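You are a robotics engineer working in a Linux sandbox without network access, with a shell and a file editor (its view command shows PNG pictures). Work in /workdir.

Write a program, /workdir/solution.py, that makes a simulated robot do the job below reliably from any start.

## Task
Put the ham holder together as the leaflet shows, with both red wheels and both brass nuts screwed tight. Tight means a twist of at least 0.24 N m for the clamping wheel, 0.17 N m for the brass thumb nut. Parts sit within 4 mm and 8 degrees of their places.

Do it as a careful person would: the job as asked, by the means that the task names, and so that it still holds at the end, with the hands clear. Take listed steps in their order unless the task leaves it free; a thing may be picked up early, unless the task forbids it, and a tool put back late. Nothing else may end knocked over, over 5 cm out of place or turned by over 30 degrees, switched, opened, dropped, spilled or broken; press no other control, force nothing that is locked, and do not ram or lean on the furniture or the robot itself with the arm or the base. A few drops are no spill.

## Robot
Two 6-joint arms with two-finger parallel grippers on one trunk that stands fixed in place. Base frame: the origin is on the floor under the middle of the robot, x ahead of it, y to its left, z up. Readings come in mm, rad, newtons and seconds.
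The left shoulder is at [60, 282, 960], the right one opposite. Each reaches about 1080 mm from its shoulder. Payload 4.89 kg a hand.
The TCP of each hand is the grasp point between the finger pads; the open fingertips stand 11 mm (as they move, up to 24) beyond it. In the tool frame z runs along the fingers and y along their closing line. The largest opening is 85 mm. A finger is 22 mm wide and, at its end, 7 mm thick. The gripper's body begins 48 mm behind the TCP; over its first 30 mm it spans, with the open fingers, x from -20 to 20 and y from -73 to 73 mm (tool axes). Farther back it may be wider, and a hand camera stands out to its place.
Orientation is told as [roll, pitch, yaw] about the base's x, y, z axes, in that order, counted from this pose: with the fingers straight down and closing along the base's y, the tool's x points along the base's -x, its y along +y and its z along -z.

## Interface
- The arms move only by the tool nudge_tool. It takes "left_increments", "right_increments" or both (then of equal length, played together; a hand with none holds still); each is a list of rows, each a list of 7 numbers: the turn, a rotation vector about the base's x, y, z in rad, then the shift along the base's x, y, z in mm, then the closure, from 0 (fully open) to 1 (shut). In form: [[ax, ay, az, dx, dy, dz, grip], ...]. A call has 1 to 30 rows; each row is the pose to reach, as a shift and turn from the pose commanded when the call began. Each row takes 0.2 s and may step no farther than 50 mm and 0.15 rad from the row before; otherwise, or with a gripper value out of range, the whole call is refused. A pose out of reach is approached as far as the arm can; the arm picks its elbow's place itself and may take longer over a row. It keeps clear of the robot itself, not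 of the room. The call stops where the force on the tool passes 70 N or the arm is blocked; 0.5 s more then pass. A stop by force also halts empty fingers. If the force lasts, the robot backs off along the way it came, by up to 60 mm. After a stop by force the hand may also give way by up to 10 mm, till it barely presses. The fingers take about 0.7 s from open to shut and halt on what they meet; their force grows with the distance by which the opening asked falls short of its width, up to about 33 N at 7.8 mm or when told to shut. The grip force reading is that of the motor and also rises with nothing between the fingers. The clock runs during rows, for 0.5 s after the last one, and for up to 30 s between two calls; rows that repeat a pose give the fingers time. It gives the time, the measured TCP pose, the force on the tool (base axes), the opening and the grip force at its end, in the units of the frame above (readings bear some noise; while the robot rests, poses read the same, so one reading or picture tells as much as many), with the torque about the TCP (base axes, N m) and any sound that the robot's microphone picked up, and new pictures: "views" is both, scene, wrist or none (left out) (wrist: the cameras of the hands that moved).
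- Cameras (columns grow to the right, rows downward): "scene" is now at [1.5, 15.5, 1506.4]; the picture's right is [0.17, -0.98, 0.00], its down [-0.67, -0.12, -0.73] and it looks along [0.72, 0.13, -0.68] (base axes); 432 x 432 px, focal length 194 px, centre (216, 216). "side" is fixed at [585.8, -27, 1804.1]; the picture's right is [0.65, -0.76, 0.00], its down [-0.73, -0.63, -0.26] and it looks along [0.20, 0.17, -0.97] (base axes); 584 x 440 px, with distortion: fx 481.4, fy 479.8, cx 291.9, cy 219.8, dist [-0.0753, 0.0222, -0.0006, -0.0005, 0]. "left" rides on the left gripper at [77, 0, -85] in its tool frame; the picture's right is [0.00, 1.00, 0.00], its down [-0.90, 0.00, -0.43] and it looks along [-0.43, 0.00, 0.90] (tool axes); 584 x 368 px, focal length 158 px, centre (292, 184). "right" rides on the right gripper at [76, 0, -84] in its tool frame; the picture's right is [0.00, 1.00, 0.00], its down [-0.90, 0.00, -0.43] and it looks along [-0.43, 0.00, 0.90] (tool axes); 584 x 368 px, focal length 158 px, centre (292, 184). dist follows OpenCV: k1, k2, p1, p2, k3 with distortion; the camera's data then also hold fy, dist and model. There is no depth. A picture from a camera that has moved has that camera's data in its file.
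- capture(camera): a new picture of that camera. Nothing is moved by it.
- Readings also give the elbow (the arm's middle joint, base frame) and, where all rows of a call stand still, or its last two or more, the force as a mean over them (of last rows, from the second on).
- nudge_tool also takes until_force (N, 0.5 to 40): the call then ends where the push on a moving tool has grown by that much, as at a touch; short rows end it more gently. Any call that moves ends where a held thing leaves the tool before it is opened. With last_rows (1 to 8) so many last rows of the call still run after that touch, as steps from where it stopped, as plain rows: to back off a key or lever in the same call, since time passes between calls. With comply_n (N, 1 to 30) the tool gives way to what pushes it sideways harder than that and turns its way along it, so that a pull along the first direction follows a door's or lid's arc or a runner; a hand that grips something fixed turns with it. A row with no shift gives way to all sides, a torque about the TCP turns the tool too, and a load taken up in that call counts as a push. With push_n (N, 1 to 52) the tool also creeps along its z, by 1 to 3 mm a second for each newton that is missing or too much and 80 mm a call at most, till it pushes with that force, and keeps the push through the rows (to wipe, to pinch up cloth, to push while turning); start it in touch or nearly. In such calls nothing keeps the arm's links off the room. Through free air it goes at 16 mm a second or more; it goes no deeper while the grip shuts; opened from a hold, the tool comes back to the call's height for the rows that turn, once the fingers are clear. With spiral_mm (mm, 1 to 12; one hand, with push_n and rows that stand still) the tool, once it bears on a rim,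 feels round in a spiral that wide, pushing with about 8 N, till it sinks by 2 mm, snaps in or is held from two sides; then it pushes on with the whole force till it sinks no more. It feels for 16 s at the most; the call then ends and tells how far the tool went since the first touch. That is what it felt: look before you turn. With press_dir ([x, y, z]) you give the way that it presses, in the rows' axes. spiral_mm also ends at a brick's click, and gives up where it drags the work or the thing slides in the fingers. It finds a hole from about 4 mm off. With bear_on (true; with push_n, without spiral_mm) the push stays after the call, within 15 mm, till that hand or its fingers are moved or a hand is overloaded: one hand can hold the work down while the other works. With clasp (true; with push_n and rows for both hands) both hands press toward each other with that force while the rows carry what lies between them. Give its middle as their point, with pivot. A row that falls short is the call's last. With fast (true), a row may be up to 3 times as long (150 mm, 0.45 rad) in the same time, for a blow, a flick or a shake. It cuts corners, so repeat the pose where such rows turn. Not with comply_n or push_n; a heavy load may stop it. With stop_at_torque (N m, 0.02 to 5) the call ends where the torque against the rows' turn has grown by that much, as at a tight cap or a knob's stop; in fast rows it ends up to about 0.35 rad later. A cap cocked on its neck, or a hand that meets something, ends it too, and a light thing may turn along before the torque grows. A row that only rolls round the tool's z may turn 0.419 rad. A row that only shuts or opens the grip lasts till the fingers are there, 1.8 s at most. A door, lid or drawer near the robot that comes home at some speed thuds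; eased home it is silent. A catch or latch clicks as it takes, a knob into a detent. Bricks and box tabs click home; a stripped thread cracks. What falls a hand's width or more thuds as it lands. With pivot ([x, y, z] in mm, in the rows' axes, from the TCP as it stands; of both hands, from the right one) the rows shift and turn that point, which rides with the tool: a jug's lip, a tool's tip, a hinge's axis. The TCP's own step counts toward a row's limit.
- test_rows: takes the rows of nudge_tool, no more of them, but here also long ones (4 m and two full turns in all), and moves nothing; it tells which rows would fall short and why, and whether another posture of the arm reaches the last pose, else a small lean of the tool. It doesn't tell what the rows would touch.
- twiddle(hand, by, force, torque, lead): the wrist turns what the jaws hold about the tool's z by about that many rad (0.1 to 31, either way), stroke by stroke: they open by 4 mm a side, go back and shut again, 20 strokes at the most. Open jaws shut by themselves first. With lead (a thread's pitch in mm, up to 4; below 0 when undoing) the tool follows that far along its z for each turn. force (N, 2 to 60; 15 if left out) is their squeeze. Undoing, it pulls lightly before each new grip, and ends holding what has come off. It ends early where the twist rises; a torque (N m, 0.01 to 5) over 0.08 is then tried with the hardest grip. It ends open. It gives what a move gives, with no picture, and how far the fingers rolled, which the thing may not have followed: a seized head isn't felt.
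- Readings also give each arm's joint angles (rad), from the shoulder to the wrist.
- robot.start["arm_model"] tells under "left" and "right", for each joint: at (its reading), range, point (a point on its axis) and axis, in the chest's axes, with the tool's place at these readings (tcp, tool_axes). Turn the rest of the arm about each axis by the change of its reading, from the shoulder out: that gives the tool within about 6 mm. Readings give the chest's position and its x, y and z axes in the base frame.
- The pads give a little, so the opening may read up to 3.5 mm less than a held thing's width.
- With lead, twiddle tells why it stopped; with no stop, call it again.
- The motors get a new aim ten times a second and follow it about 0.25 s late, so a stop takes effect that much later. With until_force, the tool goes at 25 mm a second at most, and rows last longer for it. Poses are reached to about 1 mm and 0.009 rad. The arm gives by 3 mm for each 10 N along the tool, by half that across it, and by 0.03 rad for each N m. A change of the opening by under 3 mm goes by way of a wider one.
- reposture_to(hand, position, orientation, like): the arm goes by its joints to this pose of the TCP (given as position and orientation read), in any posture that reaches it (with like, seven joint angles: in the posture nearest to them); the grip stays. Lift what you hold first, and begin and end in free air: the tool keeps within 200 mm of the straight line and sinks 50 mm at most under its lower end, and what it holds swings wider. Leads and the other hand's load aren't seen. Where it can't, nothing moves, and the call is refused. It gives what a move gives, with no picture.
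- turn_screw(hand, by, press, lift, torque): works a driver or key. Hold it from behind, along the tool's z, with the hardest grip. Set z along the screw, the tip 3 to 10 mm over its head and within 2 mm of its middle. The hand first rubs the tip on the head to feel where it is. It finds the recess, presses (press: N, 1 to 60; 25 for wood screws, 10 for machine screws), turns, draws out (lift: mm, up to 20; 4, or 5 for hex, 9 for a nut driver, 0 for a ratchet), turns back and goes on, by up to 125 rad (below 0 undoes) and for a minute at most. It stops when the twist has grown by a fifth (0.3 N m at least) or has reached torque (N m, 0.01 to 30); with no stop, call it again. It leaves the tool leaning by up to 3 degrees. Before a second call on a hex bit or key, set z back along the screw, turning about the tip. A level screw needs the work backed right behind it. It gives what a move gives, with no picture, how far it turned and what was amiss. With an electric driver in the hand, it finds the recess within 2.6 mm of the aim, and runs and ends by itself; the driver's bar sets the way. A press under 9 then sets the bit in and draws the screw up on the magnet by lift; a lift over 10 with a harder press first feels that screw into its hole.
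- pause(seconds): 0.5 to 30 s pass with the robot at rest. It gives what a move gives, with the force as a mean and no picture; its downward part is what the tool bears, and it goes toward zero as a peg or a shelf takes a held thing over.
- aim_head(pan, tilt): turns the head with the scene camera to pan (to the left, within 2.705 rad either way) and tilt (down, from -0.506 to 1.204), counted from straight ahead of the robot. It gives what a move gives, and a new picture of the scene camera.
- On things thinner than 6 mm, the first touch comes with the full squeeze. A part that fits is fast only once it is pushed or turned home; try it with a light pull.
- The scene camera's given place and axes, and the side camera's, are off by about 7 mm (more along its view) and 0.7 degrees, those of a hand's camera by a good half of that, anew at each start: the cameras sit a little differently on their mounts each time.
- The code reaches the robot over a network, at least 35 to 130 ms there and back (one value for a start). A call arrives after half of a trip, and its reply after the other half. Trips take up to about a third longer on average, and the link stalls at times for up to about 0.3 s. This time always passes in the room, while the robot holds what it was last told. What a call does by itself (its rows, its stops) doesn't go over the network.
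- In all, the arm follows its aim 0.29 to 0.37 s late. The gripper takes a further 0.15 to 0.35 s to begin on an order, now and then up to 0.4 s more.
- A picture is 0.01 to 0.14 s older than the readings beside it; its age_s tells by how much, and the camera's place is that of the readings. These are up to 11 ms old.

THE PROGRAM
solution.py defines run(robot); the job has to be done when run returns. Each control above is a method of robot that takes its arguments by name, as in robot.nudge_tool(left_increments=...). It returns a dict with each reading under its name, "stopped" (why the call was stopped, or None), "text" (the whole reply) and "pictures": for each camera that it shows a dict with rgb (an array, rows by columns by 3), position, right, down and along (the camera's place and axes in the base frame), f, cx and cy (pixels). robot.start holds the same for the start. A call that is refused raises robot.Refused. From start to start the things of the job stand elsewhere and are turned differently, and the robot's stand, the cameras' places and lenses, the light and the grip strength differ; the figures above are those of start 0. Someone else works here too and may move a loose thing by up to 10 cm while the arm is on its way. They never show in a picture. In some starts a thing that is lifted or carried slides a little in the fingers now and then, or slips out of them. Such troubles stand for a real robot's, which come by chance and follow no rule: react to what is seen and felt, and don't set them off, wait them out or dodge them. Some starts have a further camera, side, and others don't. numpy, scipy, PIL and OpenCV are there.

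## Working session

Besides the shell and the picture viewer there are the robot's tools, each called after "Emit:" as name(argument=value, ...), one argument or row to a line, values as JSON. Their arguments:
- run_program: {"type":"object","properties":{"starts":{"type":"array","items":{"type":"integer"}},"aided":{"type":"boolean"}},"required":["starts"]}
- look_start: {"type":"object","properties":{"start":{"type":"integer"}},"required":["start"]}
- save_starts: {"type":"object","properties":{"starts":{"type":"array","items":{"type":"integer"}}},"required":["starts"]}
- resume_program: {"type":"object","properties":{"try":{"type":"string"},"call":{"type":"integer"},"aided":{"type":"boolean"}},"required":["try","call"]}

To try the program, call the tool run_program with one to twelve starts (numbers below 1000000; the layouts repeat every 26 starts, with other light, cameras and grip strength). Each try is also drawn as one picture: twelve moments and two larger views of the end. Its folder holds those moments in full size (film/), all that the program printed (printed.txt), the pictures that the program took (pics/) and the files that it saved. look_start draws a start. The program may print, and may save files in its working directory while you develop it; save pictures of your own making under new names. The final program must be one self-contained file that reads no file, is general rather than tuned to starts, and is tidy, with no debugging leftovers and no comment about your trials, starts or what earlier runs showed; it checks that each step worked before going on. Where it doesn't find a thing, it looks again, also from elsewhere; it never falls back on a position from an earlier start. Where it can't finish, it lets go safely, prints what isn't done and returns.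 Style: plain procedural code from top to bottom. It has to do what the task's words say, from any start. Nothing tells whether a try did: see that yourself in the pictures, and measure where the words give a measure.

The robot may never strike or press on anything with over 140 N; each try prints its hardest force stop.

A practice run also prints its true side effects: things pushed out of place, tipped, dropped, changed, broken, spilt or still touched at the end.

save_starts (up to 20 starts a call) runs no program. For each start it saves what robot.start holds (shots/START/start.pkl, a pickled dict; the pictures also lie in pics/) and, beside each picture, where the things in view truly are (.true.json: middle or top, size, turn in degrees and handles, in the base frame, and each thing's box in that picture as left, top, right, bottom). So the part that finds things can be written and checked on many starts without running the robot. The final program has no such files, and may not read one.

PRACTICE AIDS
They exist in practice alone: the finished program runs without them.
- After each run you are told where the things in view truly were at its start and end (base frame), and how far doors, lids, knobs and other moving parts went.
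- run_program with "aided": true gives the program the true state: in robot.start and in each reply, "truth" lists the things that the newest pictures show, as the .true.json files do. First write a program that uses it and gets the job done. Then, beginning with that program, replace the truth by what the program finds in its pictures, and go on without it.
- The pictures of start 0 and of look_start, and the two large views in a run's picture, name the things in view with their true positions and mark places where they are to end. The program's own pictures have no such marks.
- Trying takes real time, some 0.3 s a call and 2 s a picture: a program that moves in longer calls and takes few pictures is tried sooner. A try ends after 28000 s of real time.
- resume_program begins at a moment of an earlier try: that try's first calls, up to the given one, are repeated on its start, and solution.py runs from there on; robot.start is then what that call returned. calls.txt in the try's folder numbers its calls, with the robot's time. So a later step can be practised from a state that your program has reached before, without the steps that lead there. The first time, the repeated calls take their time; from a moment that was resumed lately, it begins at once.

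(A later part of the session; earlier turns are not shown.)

```bash
cd /workdir && tail -8 runs/045_start14/trace.txt | cut -c1-200; N=$(python3 show.py 45s14 4 | tr -d '[],' | awk '{print $(NF-3),$(NF-2),$(NF-1),$NF}'); echo $N; python3 show.py 45s14 $N raw full >/dev/null
```

```text
    view_from('left',flat(*(c+d*95+(0,0,70)),yaw)@pose(turn=(0,-0.3,0)))
    ~~~~~~~~~^^^^^^^^^^^^^^^^^^^^^^^^^^^^^^^^^^^^^^^^^^^^^^^^^^^^^^^^^^^
  File "solution.py", line 1737, in view_from
    travel(hand, H, FULL_GAP)
    ~~~~~~^^^^^^^^^^^^^^^^^^^
  File "solution.py", line 1018, in travel
    raise Trouble(f"the {hand} hand did not get through")
<run_path>.Trouble: the left hand did not get through
92 97 104 107
```

View /workdir/v/a.png

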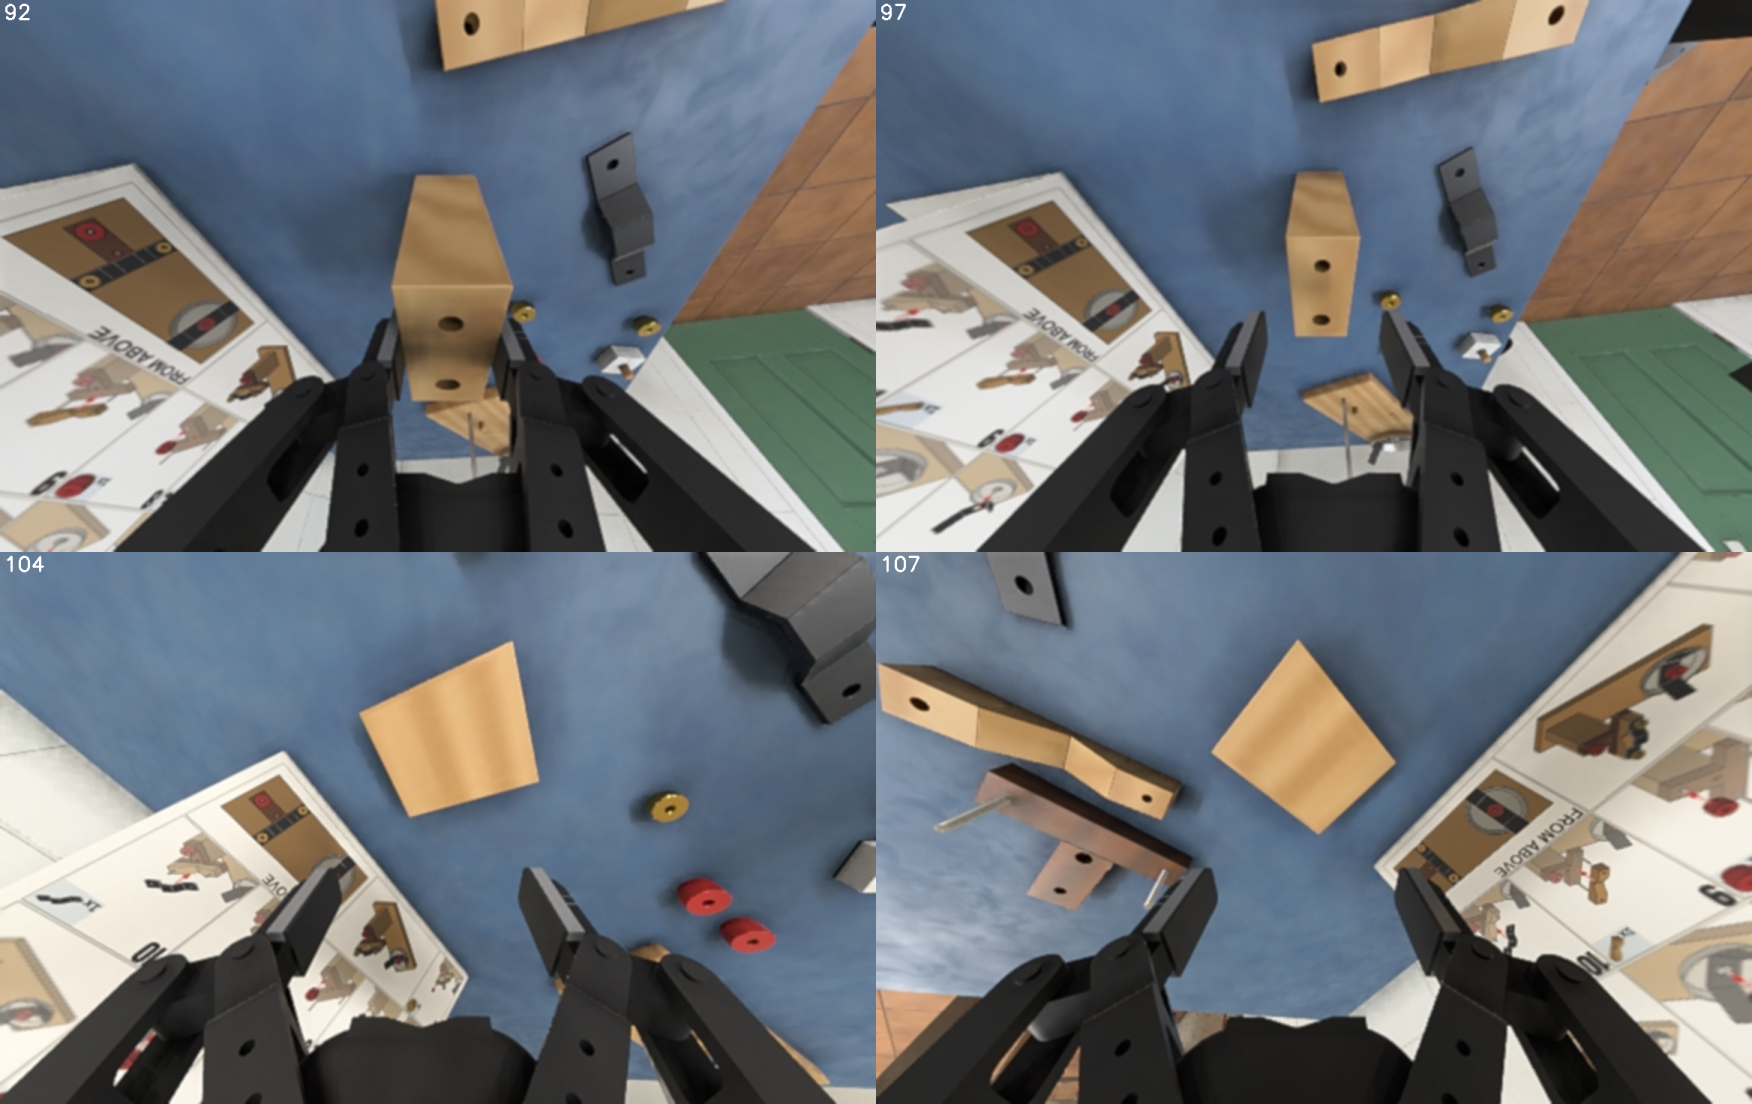

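```bash
cd /workdir && cp -r src src_v6 && wc -l src/*.py && cat src/a_models.py
```

```text
  238 src/a_models.py
  229 src/b_vision.py
  328 src/c_search.py
  229 src/d_motion.py
  333 src/e_grasps.py
  361 src/f_steps.py
  217 src/g_run.py
 1935 total
"""Put the ham holder together as its leaflet shows.

The hand cameras are calibrated on the parts themselves, and every part is located by fitting
its edge model to the pictures: on the table, in the fingers and again once it is in place.
The left hand does the fitting with its fingers upright. The board is slid to where that hand
reaches all of it, and parts that lie out of its reach are first brought nearer.

Lengths are in mm, angles in rad, poses are 4 x 4 matrices in the base frame.
"""
from functools import lru_cache
from itertools import product

import cv2
import numpy as np
from scipy.fft import irfft2, rfft2
from scipy.ndimage import distance_transform_edt
from scipy.spatial import ConvexHull, cKDTree
from scipy.spatial.transform import Rotation


# ---------------------------------------------------------------- geometry

def pose(xyz=(0, 0, 0), turn=(0, 0, 0)):
    T = np.eye(4)
    T[:3, :3] = Rotation.from_rotvec(turn).as_matrix()
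    T[:3, 3] = xyz
    return T


def flat(x, y, z, yaw=0.0):
    return pose((x, y, z), (0, 0, yaw))


def moved(T, points):
    return np.asarray(points, float) @ T[:3, :3].T + T[:3, 3]


def inv(T):
    return np.linalg.inv(T)


def yaw_of(T):
    return np.arctan2(T[1, 0] - T[0, 1], T[0, 0] + T[1, 1])


def tilt_of(T):
    return np.arccos(np.clip(T[2, 2], -1, 1))


def heading_of(T):
    """The yaw of a part's y axis, which stays level as the part is tipped."""
    return np.arctan2(-T[0, 1], T[1, 1])


def slid(rest, T):
    """The pose rest, shifted and turned on the level so as to come nearest to T."""
    return flat(T[0, 3], T[1, 3], rest[2, 3], yaw_of(T @ inv(rest))) @ pose(-rest[:3, 3]) @ rest


def turn_of(T):
    return Rotation.from_matrix(T[:3, :3]).as_rotvec()


def wrap(angle, period=2 * np.pi):
    return (angle + period / 2) % period - period / 2


def length(v):
    return np.linalg.norm(v, axis=-1)


def unit(v):
    return v / (length(v)[..., None] + 1e-12)


# ---------------------------------------------------------------- shapes of the parts

def box(x0, x1, y0, y1, z0, z1):
    return np.array([(x, y, z) for x in (x0, x1) for y in (y0, y1) for z in (z0, z1)], float)


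def ring(r, z, x=0.0, y=0.0, n=24):
    a = np.arange(n) * 2 * np.pi / n
    return np.c_[x + r * np.cos(a), y + r * np.sin(a), np.full(n, float(z))]


def peg(r, z0, z1, x=0.0, y=0.0, chamfer=0.0, n=24):
    rings = [ring(r, z0, x, y, n), ring(r, z1 - chamfer, x, y, n), ring(r - chamfer, z1, x, y, n)]
    return np.vstack(rings)


def mirrored(half_width, corners):
    """A (y, z) profile drawn out along x, and its mirror image."""
    return [np.array([(x, side * y, z) for x in (-half_width, half_width) for y, z in corners], float)
            for side in (1, -1)]


def planes_of(points):
    return np.unique(ConvexHull(points).equations.round(6), axis=0)


def depth_in(planes, points):
    """How far points lie inside a convex solid; below 0 they are outside."""
    return -(points @ planes[:, :3].T + planes[:, 3]).max(1)


def hull_edges(points, spacing):
    """Samples along a convex solid's edges: place, tangent, both face normals, spacing."""
    hull = ConvexHull(points)
    rows = []
    for i, (corners, others) in enumerate(zip(hull.simplices, hull.neighbors)):
        for k, j in enumerate(others):
            a, b = hull.equations[i, :3], hull.equations[j, :3]
            if i < j and a @ b < 0.9999:
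                p, q = points[np.delete(corners, k)]
                n = max(1, int(length(q - p) / spacing))
                rows += [[*(p + (q - p) * (m + 0.5) / n), *unit(q - p), *a, *b, length(q - p) / n]
                         for m in range(n)]
    return np.array(rows)


def hull_skin(points, spacing):
    """Evenly strewn samples of a convex solid's surface: place and normal."""
    hull = ConvexHull(points)
    a, b, c = points[hull.simplices].transpose(1, 0, 2)
    area = np.cumsum(length(np.cross(b - a, c - a)) / 2)
    k = np.arange(max(12, int(area[-1] / spacing ** 2))) + 0.5
    face = np.searchsorted(area, k / len(k) * area[-1])
    u, v = np.sqrt(k * 0.7549 % 1)[:, None], (k * 0.5698 % 1)[:, None]
    return np.c_[a[face] * (1 - u) + b[face] * u * (1 - v) + c[face] * u * v, hull.equations[face, :3]]


def shape(colour, pieces, studs=(), rims=(), period=2 * np.pi, spacing=2.0, hollow=False):
    """The model of a part, from convex pieces, studs on them and the rims (r, z, x, y) of holes.

    period is the turn about its upright axis after which it looks the same. A hollow part is open
    within its last rim.
    """
    solids = [*pieces, *studs]
    planes = [planes_of(s) for s in solids]
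    edges, skin = [], []
    for i, solid in enumerate(solids):
        e = hull_edges(solid, spacing if i < len(pieces) else 2.0)
        s = hull_skin(solid, 1.5 * spacing if i < len(pieces) else 4.0)
        for other in planes[:i] + planes[i + 1:]:
            e = e[depth_in(other, e[:, :3]) < -0.01]
            s = s[depth_in(other, s[:, :3]) < -0.01]
        edges.append(e)
        skin.append(s)
    for r, z, x, y in rims:
        n = int(max(12, np.pi * r))
        up = np.tile([0.0, 0.0, 1.0 if z > 0 else -1.0], (n, 1))
        tangent = np.cross(up, ring(1, 0, n=n))
        edges.append(np.c_[ring(r, z, x, y, n), tangent, up, 0 * up, np.full(n, 2 * np.pi * r / n)])
    corners = np.vstack(solids)
    cloud = np.vstack([corners] + [s[:, :3] for s in skin])
    if hollow:
        cloud[length(cloud[:, :2]) < rims[-1][0], 2] = 0
    return dict(colour=colour, period=period, planes=planes, solids=solids, hollow=hollow, edges=np.vstack(edges),
                skin=np.vstack(skin[:len(pieces)]), cloud=cloud, corners=corners[ConvexHull(corners).vertices],
                radius=length(corners[:, :2]).max(), height=corners[:, 2].max())


# Each part has its origin in its underside; on the board, all x axes point to the rod's end.
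BOARD_TOP, BOSS_X, STUD_TOP, POST_X, ROD_TOP = 24.0, -115.0, 45.0, 140.0, 169.0
HOLE_X, ARM_STUD_X, ARM_STUD_Y, ARM_STUD_TOP = 25.0, -50.0, 60.0, 64.0
DOWEL_IN_HOLDER, ROUND, ACROSS = 4.0, 1e-6, np.pi / 2
HOLES = {**dict.fromkeys(("post", "arm"), ((-HOLE_X, 0, 0), (HOLE_X, 0, 0))),
         **dict.fromkeys(("saddle", "bar"), ((0, -ARM_STUD_Y, 0), (0, ARM_STUD_Y, 0)))}

SHAPES = {
    "board": shape(
        "wood", [np.vstack([box(-200 + i, 200 - i, -75 + i, 75 - i, 4.3 + z, BOARD_TOP - z)
                            for i, z in ((0, 3), (0.88, 0.88), (3, 0))])],
        studs=[box(BOSS_X - 9.8, BOSS_X + 9.8, -9.8, 9.8, BOARD_TOP, 29.5),
               peg(3.9, 29.5, STUD_TOP, BOSS_X, chamfer=0.7, n=16),
               peg(6, BOARD_TOP, 38, POST_X - HOLE_X, chamfer=1, n=16),
               peg(4, BOARD_TOP, ROD_TOP, POST_X + HOLE_X, chamfer=0.7, n=16)], spacing=4.0),
    "dish": shape("grey", [np.vstack([ring(58, 0, n=64), ring(66, 17, n=64)])],
                  rims=[(15, 3, 0, 0), (62.5, 17, 0, 0)], period=ROUND, spacing=3.0, hollow=True),
    "cradle": shape(
        "black", [*mirrored(20, [(10.9, 0), (10.9, 4), (42, 0), (42, 4)]),
                  *mirrored(20, [(42, 0), (42, 4), (76, 42), (76, 46)]),
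                  box(10.9, 20, -10.9, 10.9, 0, 4), box(-20, -10.9, -10.9, 10.9, 0, 4)], period=np.pi),
    "wheel": shape("red", [peg(17, 6.7, 20, n=48), peg(13.6, 0, 6.7, n=36)], rims=[(4.45, 20, 0, 0)], period=ROUND),
    "nut": shape("brass", [peg(12.1, 5.3, 16, n=36), peg(8.6, 0, 5.3)], rims=[(3.4, 16, 0, 0)], period=ROUND),
    "holder": shape("white", [box(-20, 20, -20, 20, 0, 20)], period=np.pi / 2),
    "dowel": shape("wood", [np.vstack([ring(4.5, 0), peg(6, 1.5, 32, chamfer=1.5)])], period=ROUND, spacing=1.5),
    "post": shape("wood", [box(-45, 45, -20, 20, 0, 110)],
                  rims=[(6.4, 110, -HOLE_X, 0), (4.65, 110, HOLE_X, 0)], spacing=2.5),
    "arm": shape(
        "brown", [box(-34, 45, -20, 20, 0, 20), box(-66, -34, -75, 75, 0, 20)],
        studs=[peg(2.9, 20, ARM_STUD_TOP, ARM_STUD_X, y, chamfer=0.5, n=12) for y in (-ARM_STUD_Y, ARM_STUD_Y)],
        rims=[(6.35, 20, -HOLE_X, 0), (4.6, 20, HOLE_X, 0)]),
    "saddle": shape("wood", mirrored(14, [(0, 0), (0, 10), (36, 26), (75, 26), (75, 0)]),
                    rims=[(3.55, 26, 0, -ARM_STUD_Y), (3.55, 26, 0, ARM_STUD_Y)], period=np.pi),
    "bar": shape(
        "black", [box(-14, 14, -16, 16, 16, 21), *mirrored(14, [(16, 16), (16, 21), (36, 0), (36, 5)]),
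                  *mirrored(14, [(36, 0), (36, 5), (75, 0), (75, 5)])],
        rims=[(3.6, 5, 0, -ARM_STUD_Y), (3.6, 5, 0, ARM_STUD_Y)], period=np.pi),
}


def is_small(own):
    return SHAPES[own["kind"]]["radius"] < 25


def middle_of(own):
    return moved(own["T"], [0, 0, SHAPES[own["kind"]]["height"] / 2])


def tip_reach(gap):
    """How far the fingertips stand beyond the TCP."""
    return float(np.interp(gap, [0, 12, 25, 38.5, 51.4, 68.2, 85.3], [24, 24.4, 24, 22.8, 20.8, 16.8, 11.2]))


def finger_solids(gap):
    """Convex solids that hold the fingers, their links and the gripper's front: what its camera sees of it.

    The hand's frame lies in the TCP, with z up along the gripper, y along the closing line
    and the camera toward -x.
    """
    tip, g, crank = -tip_reach(gap), gap / 2, 0.8 * (1 - gap / 85) - 0.12
    y, z = 30.6 + 32 * np.cos(crank), 83.5 - 32 * np.sin(crank)
    knuckle = box(-20, 20, g - 3, g + 31, tip + 52, tip + 62)
    finger = [np.vstack([box(-11, 11, g, g + 7.5, tip, tip + 38), box(-8, 8, g, g + 14, tip + 18, tip + 38)]),
              np.vstack([box(-14, 14, g, g + 22, tip + 38, tip + 42), knuckle]),
              np.vstack([knuckle, box(-20, 20, 14, 48, 52, 95)]),
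              np.vstack([box(-13, 13, g + 20, g + 31, tip + 50, tip + 62), box(-13, 13, 30, y + 9, z - 8, z + 9)])]
    return [*finger, *(s * (1, -1, 1) for s in finger), box(-20, 20, -30, 30, 48, 95)]


@lru_cache(maxsize=None)
def hand_model(gap):
    """The fingers with the gripper's body, the box on its back, the camera and the wrist."""
    solids = [*finger_solids(gap), peg(41, 88, 150, n=12), box(0, 56, -22, 22, 72, 122),
              box(-102, 0, -24, 24, 68, 128), peg(48, 150, 290, n=12)]
    return dict(planes=[planes_of(s) for s in solids], corners=np.vstack(solids))
```

```bash
cd /workdir && cat src/c_search.py
```

```text
# ---------------------------------------------------------------- searching by colour

CELL = 3.0
MAP_X, MAP_Y = 520 + CELL * np.arange(240), -510 + CELL * np.arange(480)
MAP = np.dstack([*np.meshgrid(MAP_X, MAP_Y, indexing="ij"), np.zeros((len(MAP_X), len(MAP_Y)))])


def ramp(value, start, end):
    return np.clip((value - start) / (end - start), 0, 1)


def paint(view, corners, mask):
    """Mark in mask what a convex solid covers in the picture."""
    pixel, inside = project(view, corners)
    if inside.any():
        cv2.fillConvexPoly(mask, cv2.convexHull(np.clip(pixel, -3000, 3000).astype(np.int32)), 1)


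def colours_of(view):
    """How well each pixel matches each colour, judged against the blue of the table."""
    if "colours" not in view:
        rgb = view["rgb"]
        blue = rgb[(rgb[..., 2] > 1.25 * rgb[..., 0]) & (rgb[..., 2] > 40)]
        if len(blue) > 3000:
            state["blue"][view["hand"]] = np.median(blue, 0)
        r, g, b = np.log((rgb + 8) / (state["blue"][view["hand"]] + 8)).transpose(2, 0, 1).astype(np.float32)
        warm, green, light = r - b, g - (r + b) / 2, (r + g + b) / 3
        neutral, tinted = ramp(warm, 0.12, 0.25) * ramp(warm, 0.75, 0.6), ramp(warm, 0.5, 0.7)
        glare = ramp(rgb[..., :2].min(-1), 215, 245)
        hand = np.zeros(rgb.shape[:2], np.uint8)
        for solid in finger_solids(view["gap"]):
            paint(view, moved(view["pose"], np.minimum(solid, (99, 99, 80))), hand)
        view["colours"] = dict(
            table=ramp(warm, 0.22, 0.12) * ramp(abs(green), 0.12, 0.06),
            black=neutral * ramp(light, 0.25, -0.1), grey=neutral * ramp(light, -0.35, -0.05),
            white=neutral * ramp(light, 0, 0.25), red=ramp(green, -0.1, -0.2),
            wood=tinted * ramp(green, 0, 0.03) * ramp(green, 0.22, 0.15),
            brown=tinted * ramp(green, 0.04, 0.01) * ramp(green, -0.16, -0.1),
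            brass=np.maximum(ramp(warm, 0.3, 0.5) * ramp(green, 0.08, 0.15), 0.7 * glare),
            open=1 - hand.astype(np.float32))
    return view["colours"]


def on_level(view, image, z):
    """A picture as it falls on the map at height z, and how much each cell of that counts."""
    camera = camera_of(view)
    if "weight" not in view:
        ray = MAP + (0, 0, state["table"]) - camera[:3, 3]
        steep = np.clip(-100 * ray[..., 2] / (ray ** 2).sum(-1), 0, 1)
        view["weight"] = (steep ** 2 * (ray @ camera[:3, 2] > 20)).astype(np.float32)
    lens = np.c_[np.eye(3)[:, :2] * view["f"], [*view["centre"], 1]]
    cells = np.array([[0, CELL, MAP_X[0]], [CELL, 0, MAP_Y[0]], [0, 0, z], [0, 0, 1]])
    shown, seen = (cv2.warpPerspective(np.float32(layer), lens @ inv(camera)[:3] @ cells, MAP.shape[1::-1],
                                       flags=cv2.INTER_LINEAR | cv2.WARP_INVERSE_MAP)
                   for layer in (image, colours_of(view)["open"]))
    return shown, seen * view["weight"]


def covered_by(view, known):
    """The pixels of a view that these things cover."""
    mask = np.zeros(view["rgb"].shape[:2], np.uint8)
    for own in known:
        for solid in SHAPES[own["kind"]]["solids"]:
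            paint(view, moved(own["T"], solid), mask)
    return cv2.dilate(mask, np.ones((3, 3)))


ALIKE = {"wood": "wood brass", "white": "white grey brass", "grey": "grey white black brass",
         "black": "black grey", "brown": "brown wood", "red": "red", "brass": "brass"}


def unexplained(view, own, on_others):
    """Where a view shows a thing's colour and no other known thing accounts for it.

    If it may lie on others, only those of the very same colour are left out.
    """
    colour = SHAPES[own["kind"]]["colour"]
    others = [(SHAPES[o["kind"]]["colour"], o) for o in things.values() if o is not own]
    alike = [o for theirs, o in others if colour in (theirs if on_others else ALIKE[theirs])]
    return colours_of(view)[colour] * (1 - covered_by(view, alike))


def top_view(model, T, x, y):
    """The height of a model's top over points of the map; -inf beside it."""
    top = np.full(x.shape, -np.inf)
    for planes in model["planes"]:
        a, b, c, d = (planes @ inv(T)).T[..., None, None]
        z = -(a * x + b * y + d) / np.where(abs(c) < 1e-6, 1e-6, c)
        upper, lower = np.where(c > -1e-6, z, np.inf).min(0), np.where(c <= -1e-6, z, -np.inf).max(0)
        top = np.maximum(top, np.where(upper > lower, upper, -np.inf))
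    return top


def candidates(own, views, rest, count=3):
    """The likeliest poses of a thing that lies as rest does, by its colour and its shape from above."""
    model = SHAPES[own["kind"]]
    radius = length(moved(rest, model["corners"])[:, :2]).max()
    cells = int(radius / CELL) + 5
    x, y = np.mgrid[-cells:cells + 1, -cells:cells + 1] * CELL
    top = np.maximum(top_view(model, rest, x, y), 0).astype(np.float32)
    around = cv2.dilate(top, np.ones((9, 9))) * (cv2.dilate(top, np.ones((3, 3))) == 0)
    weights = (top > 0) / (top > 0).sum() - 0.6 * (around > 0) / (around > 0).sum()
    level = np.round((top + around) / 8) * 8
    images = [unexplained(view, own, lowest_of(rest, model) > state["table"] + 3) for view in views]
    layers = []
    for z in np.unique(level):
        if abs(weights[level == z]).sum() > 0.03:
            shown, weight = np.stack([on_level(v, image, z) for v, image in zip(views, images)], 1)
            layer = (shown * weight).sum(0) / (weight.sum(0) + 0.003)
            layers.append((rfft2(layer), np.float32(weights * (level == z))))
    period = model["period"] if abs(rest[2, 2]) > 0.9 else np.pi if own["kind"] == "dowel" else 2 * np.pi
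    yaws = np.arange(0, period, min(0.4, 12 / radius)) - period / 2
    scores = []
    for yaw in yaws:
        turn = cv2.getRotationMatrix2D((cells, cells), np.degrees(yaw), 1)
        spectrum = sum(layer * rfft2(cv2.warpAffine(kernel, turn, kernel.shape), MAP.shape[:2]).conj()
                       for layer, kernel in layers)
        scores.append(np.roll(irfft2(spectrum), (cells, cells), (0, 1)))
    score, best_yaw = np.max(scores, 0) * state["clear"], yaws[np.argmax(scores, 0)]
    found = []
    for _ in range(count):
        cell = np.unravel_index(score.argmax(), score.shape)
        found.append((score[cell], flat(*MAP[cell][:2], 0, best_yaw[cell]) @ rest))
        score[length(MAP - MAP[cell]) < min(radius, 25)] = 0
    return found


def colour_share(own, views):
    """The share of a thing's surface, as the views see it, that has its colour."""
    model = SHAPES[own["kind"]]
    skin = model["skin"][::len(model["skin"]) // 300 + 1]
    points, normals = moved(own["T"], skin[:, :3]), skin[:, 3:] @ own["T"][:3, :3].T
    shown = [np.zeros(4)]
    for view in views:
        facing = points[(unit(camera_of(view)[:3, 3] - points) * normals).sum(1) > 0.3]
        pixel = project(view, facing[in_sight(view, facing, own, things.values())])[0]
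        if len(pixel):
            shown.append(sample(colours_of(view)[model["colour"]], pixel))
    return np.concatenate(shown).mean()


def freedom_of(own):
    standing_round = SHAPES[own["kind"]]["period"] == ROUND and abs(own["T"][2, 2]) > 0.9
    return LYING[:5] + (1e-4,) if standing_round else LYING


def best_views(own, views, count=3):
    """The views that show most of a thing."""
    corners = moved(own["T"], SHAPES[own["kind"]]["corners"])

    def worth(view):
        return project(view, corners)[1].mean() / length(camera_of(view)[:3, 3] - own["T"][:3, 3])

    return sorted(views, key=worth)[-count:]


def is_propped(own):
    """Whether a thing is higher than it would lie on the table, and another is there to bear it."""
    lying = dict(own, T=toppled(own["kind"], pitch_of(own["kind"], own["T"])))
    return middle_of(own)[2] > middle_of(lying)[2] + 4 \
        and distance_to(own["T"], SHAPES[own["kind"]], cloud_of_things(own)) < 8


def locate(own, views, rests, freedom=None):
    """Find a thing anywhere on the table; returns how well the best pose matches, from 0 to 1, and that pose.

    With a freedom given, it is sought on or against something, and not on the table itself.
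    """
    if own["kind"] in ("wheel", "nut"):
        found = [(score, flat(*T[:2, 3], 0) @ rest) for score, T in candidates(own, views, rests[0]) for rest in rests]
    else:
        found = [c for rest in rests for c in candidates(own, views, rest)]
    least, fits = max(0.15, 0.7 * max(score for score, _ in found)), [(0.0, own["T"])]
    for score, T in (f for f in found if f[0] > least):
        on_side = abs(T[2, 2]) < 0.9
        turns = 12 if on_side and is_small(own) else 2 if on_side or own["kind"] in ("board", "post") else 1
        middle = pose(middle_of(dict(own, T=T)))
        for turn in np.arange(turns) * 2 * np.pi / turns:
            own["T"] = middle @ flat(0, 0, 0, turn) @ inv(middle) @ T
            showing = best_views(own, views)
            quality = fit([own], showing, freedom_of(own), middle)
            if freedom:
                quality = fit([own], showing, freedom, pose(middle_of(own)), (10, 8, 6, 4, 4, 2.5, 1.5, 1.5)) - 0.05
                quality *= is_propped(own)
            fits.append((0.7 * quality + 0.3 * score, own["T"]))
    return best_of(fits)


def locate_near(own, views, T, freedom, spans=(3, 2, 1.5)):
    """The same for a thing that can only be at or next to the pose T."""
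    showing = best_views(dict(own, T=T), views)
    quality, T = fit_from(T, own, showing, freedom, spans=spans)
    return 0.7 * quality + 0.3 * colour_share(own, showing), T


# The ways in which a fallen part may lie, as turns about its y axis. A wheel or nut also rests on hub and rim at once.
PITCHES = {**dict.fromkeys(("board", "holder", "dish", "arm"), (0,)),
           **dict.fromkeys(("cradle", "saddle", "bar"), (0, ACROSS, np.pi)), "dowel": (0, ACROSS),
           "post": (0, ACROSS, -ACROSS), "wheel": (0, 1.08, ACROSS, np.pi), "nut": (0, 0.94, ACROSS, np.pi)}
FOUND = 0.65


def pitch_of(kind, T):
    """Which of these ways a part at T comes nearest to."""
    return min(PITCHES[kind], key=lambda pitch: abs(wrap(pitch - np.arctan2(-T[2, 0], T[2, 2]))))


def toppled(kind, pitch):
    """The pose of a part that is tipped by pitch and rests on the table, with its middle over the origin."""
    T = pose(turn=(0, pitch, 0)) @ flat(0, 0, -SHAPES[kind]["height"] / 2)
    return raised(T, state["table"] - min(T[2, 3], lowest_of(T, SHAPES[kind])))


def shown_well(own, view):
    """Whether a view shows most of a thing from near by."""
    skin = SHAPES[own["kind"]]["skin"]
    points = moved(own["T"], skin[::len(skin) // 60 + 1, :3])
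    near = length(camera_of(view)[:3, 3] - own["T"][:3, 3]) < 380
    return near and in_sight(view, points, own, things.values()).mean() > 0.3 and project(view, points)[1].mean() > 0.9


def search(own, views):
    """Find a thing that has gone astray: on its pins, in its holder, on the table, or on or against the board.

    Whatever sits on or in it has gone with it.
    """
    before, dowel, kind = own["T"], things["dowel"], own["kind"]
    riders = [o for o in things.values() if o is not own and (o["fitted"] and kind == "board"
              or o is dowel and kind == "holder" and length((dowel["T"] - before)[:3, 3]) < 8)]
    fits = [(0.0, before)]
    if "job" in own and length((before - goal_of(own))[:2, 3]) < 30:
        fits += [locate_near(own, views, raised(goal_of(own), height), ON_PINS)
                 for height in np.arange(0, own["job"]["entry"], 4)]
    if own is dowel:
        fits.append(locate_near(own, views, raised(things["holder"]["T"], DOWEL_IN_HOLDER), freedom_of(own)))
    pitches = PITCHES[kind] if own["tried"] else (0,)
    rests = [flat(0, 0, 0, np.pi) @ toppled(kind, pitch) for pitch in pitches]
    fits.append(locate(own, views, rests))
    if own["tried"] and own["glimpse"] is not None and best_of(fits)[0] < 0.85:
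        quality, T = locate_near(own, views, own["glimpse"], ASKEW, (6, 4, 2.5, 1.5, 1.5))
        fits.append((quality - 0.08, T))
    if own["tried"] and best_of(fits)[0] < 0.85:
        fits.append(locate(own, views, [raised(rest, BOARD_TOP) for rest in rests], PERCHED))
        leaning = product(rests[:1 if is_small(own) else 3], (6, 14, 27))
        fits.append(locate(own, views, [raised(rest, z) for rest, z in leaning], ASKEW))
    quality, T = best_of(fits)
    if SHAPES[kind]["period"] == ROUND and abs(T[2, 2]) < 0.99:
        T = T @ flat(0, 0, 0, np.arctan2(-T[2, 1], -T[2, 0]))
    trace("  search", kind, np.array([f[0] for f in fits]), before[:3, 3], T[:3, 3], np.degrees([tilt_of(T), heading_of(T)]))
    own.update(astray=quality < FOUND, T=before if quality < FOUND else T, glimpse=T if quality > 0.4 else None)
    for rider in riders:
        rider["T"] = own["T"] @ inv(before) @ rider["T"]


def review(views):
    """Check the loose things that the views show well, and search the views for those that are gone."""
    for own in things.values():
        if not (own["hand"] or own["fitted"] or own["astray"] or own["kind"] == "dowel"):
            showing, before = [view for view in views if shown_well(own, view)], own["T"]
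            if showing:
                quality = fit([own], best_views(own, showing, 2), freedom_of(own), spans=(3, 1.5))
                own.update(astray=quality < 0.4, T=before)
                if quality < 0.6: trace("  review", own["kind"], quality)
    for own in things.values():
        if own["astray"] and not own["hand"]:
            search(own, views)


# ---------------------------------------------------------------- the map of the table

def bare_table(views):
    """The cells of the map where any of the views shows the table itself."""
    bare = np.zeros(MAP.shape[:2], bool)
    for view in views:
        shown, weight = on_level(view, cv2.erode(colours_of(view)["table"], np.ones((2, 2))), state["table"])
        bare |= (shown > 0.7) & (weight > 0.004)
    return bare


def largest_patch(mask):
    """The rectangle round the largest connected patch of a mask."""
    count, labels, stats, _ = cv2.connectedComponentsWithStats(np.uint8(mask))
    patch = np.zeros(mask.shape, np.uint8)
    if count > 1:
        cells = cv2.findNonZero(np.uint8(labels == 1 + stats[1:, cv2.CC_STAT_AREA].argmax()))
        cv2.fillConvexPoly(patch, np.int32(cv2.boxPoints(cv2.minAreaRect(cells)).round()), 1)
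    return patch > 0


def map_the_table(views):
    solid = cv2.morphologyEx(np.uint8(bare_table(views)), cv2.MORPH_OPEN, np.ones((5, 5)))
    state["clear"] = largest_patch(solid)


def map_the_leaflet(views):
    """Take the large patch of the table that something other than a part hides for a steep heap."""
    masks = [cv2.dilate(covered_by(view, things.values()), np.ones((5, 5))) for view in views]
    hidden, weight = np.stack([on_level(view, mask, state["table"]) for view, mask in zip(views, masks)], 1)
    behind_part = np.take_along_axis(hidden, weight.argmax(0)[None], 0)[0] > 0.5
    unknown = state["clear"] & ~bare_table(views) & ~behind_part
    heap = largest_patch(cv2.morphologyEx(np.uint8(unknown), cv2.MORPH_OPEN, np.ones((9, 9))))
    height = np.minimum(4 * distance_transform_edt(heap) * CELL, 300)
    state["clear"] &= ~heap
    state["leaflet"] = (MAP + (state["table"] + height)[..., None] * (0, 0, 1))[::3, ::3][heap[::3, ::3]]


def footprint(own):
    mask = np.zeros(MAP.shape[:2], np.uint8)
    for solid in SHAPES[own["kind"]]["solids"]:
        cells = (moved(own["T"], solid)[:, 1::-1] - MAP[0, 0, 1::-1]) / CELL
        cv2.fillConvexPoly(mask, cv2.convexHull(np.round(cells).astype(np.int32)), 1)
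    return mask > 0


def at_map(image, points):
    cells = np.round((points[..., :2] - MAP[0, 0, :2]) / CELL).astype(int)
    return image[np.clip(cells[..., 0], 0, len(MAP_X) - 1), np.clip(cells[..., 1], 0, len(MAP_Y) - 1)]


def free_space(*without):
    """For each cell of the map, the distance to the table's edge or to the nearest thing."""
    free = state["clear"].copy()
    for own in things.values():
        if not own["hand"] and not any(own is other for other in without):
            free &= ~footprint(own)
    return distance_transform_edt(free) * CELL
```

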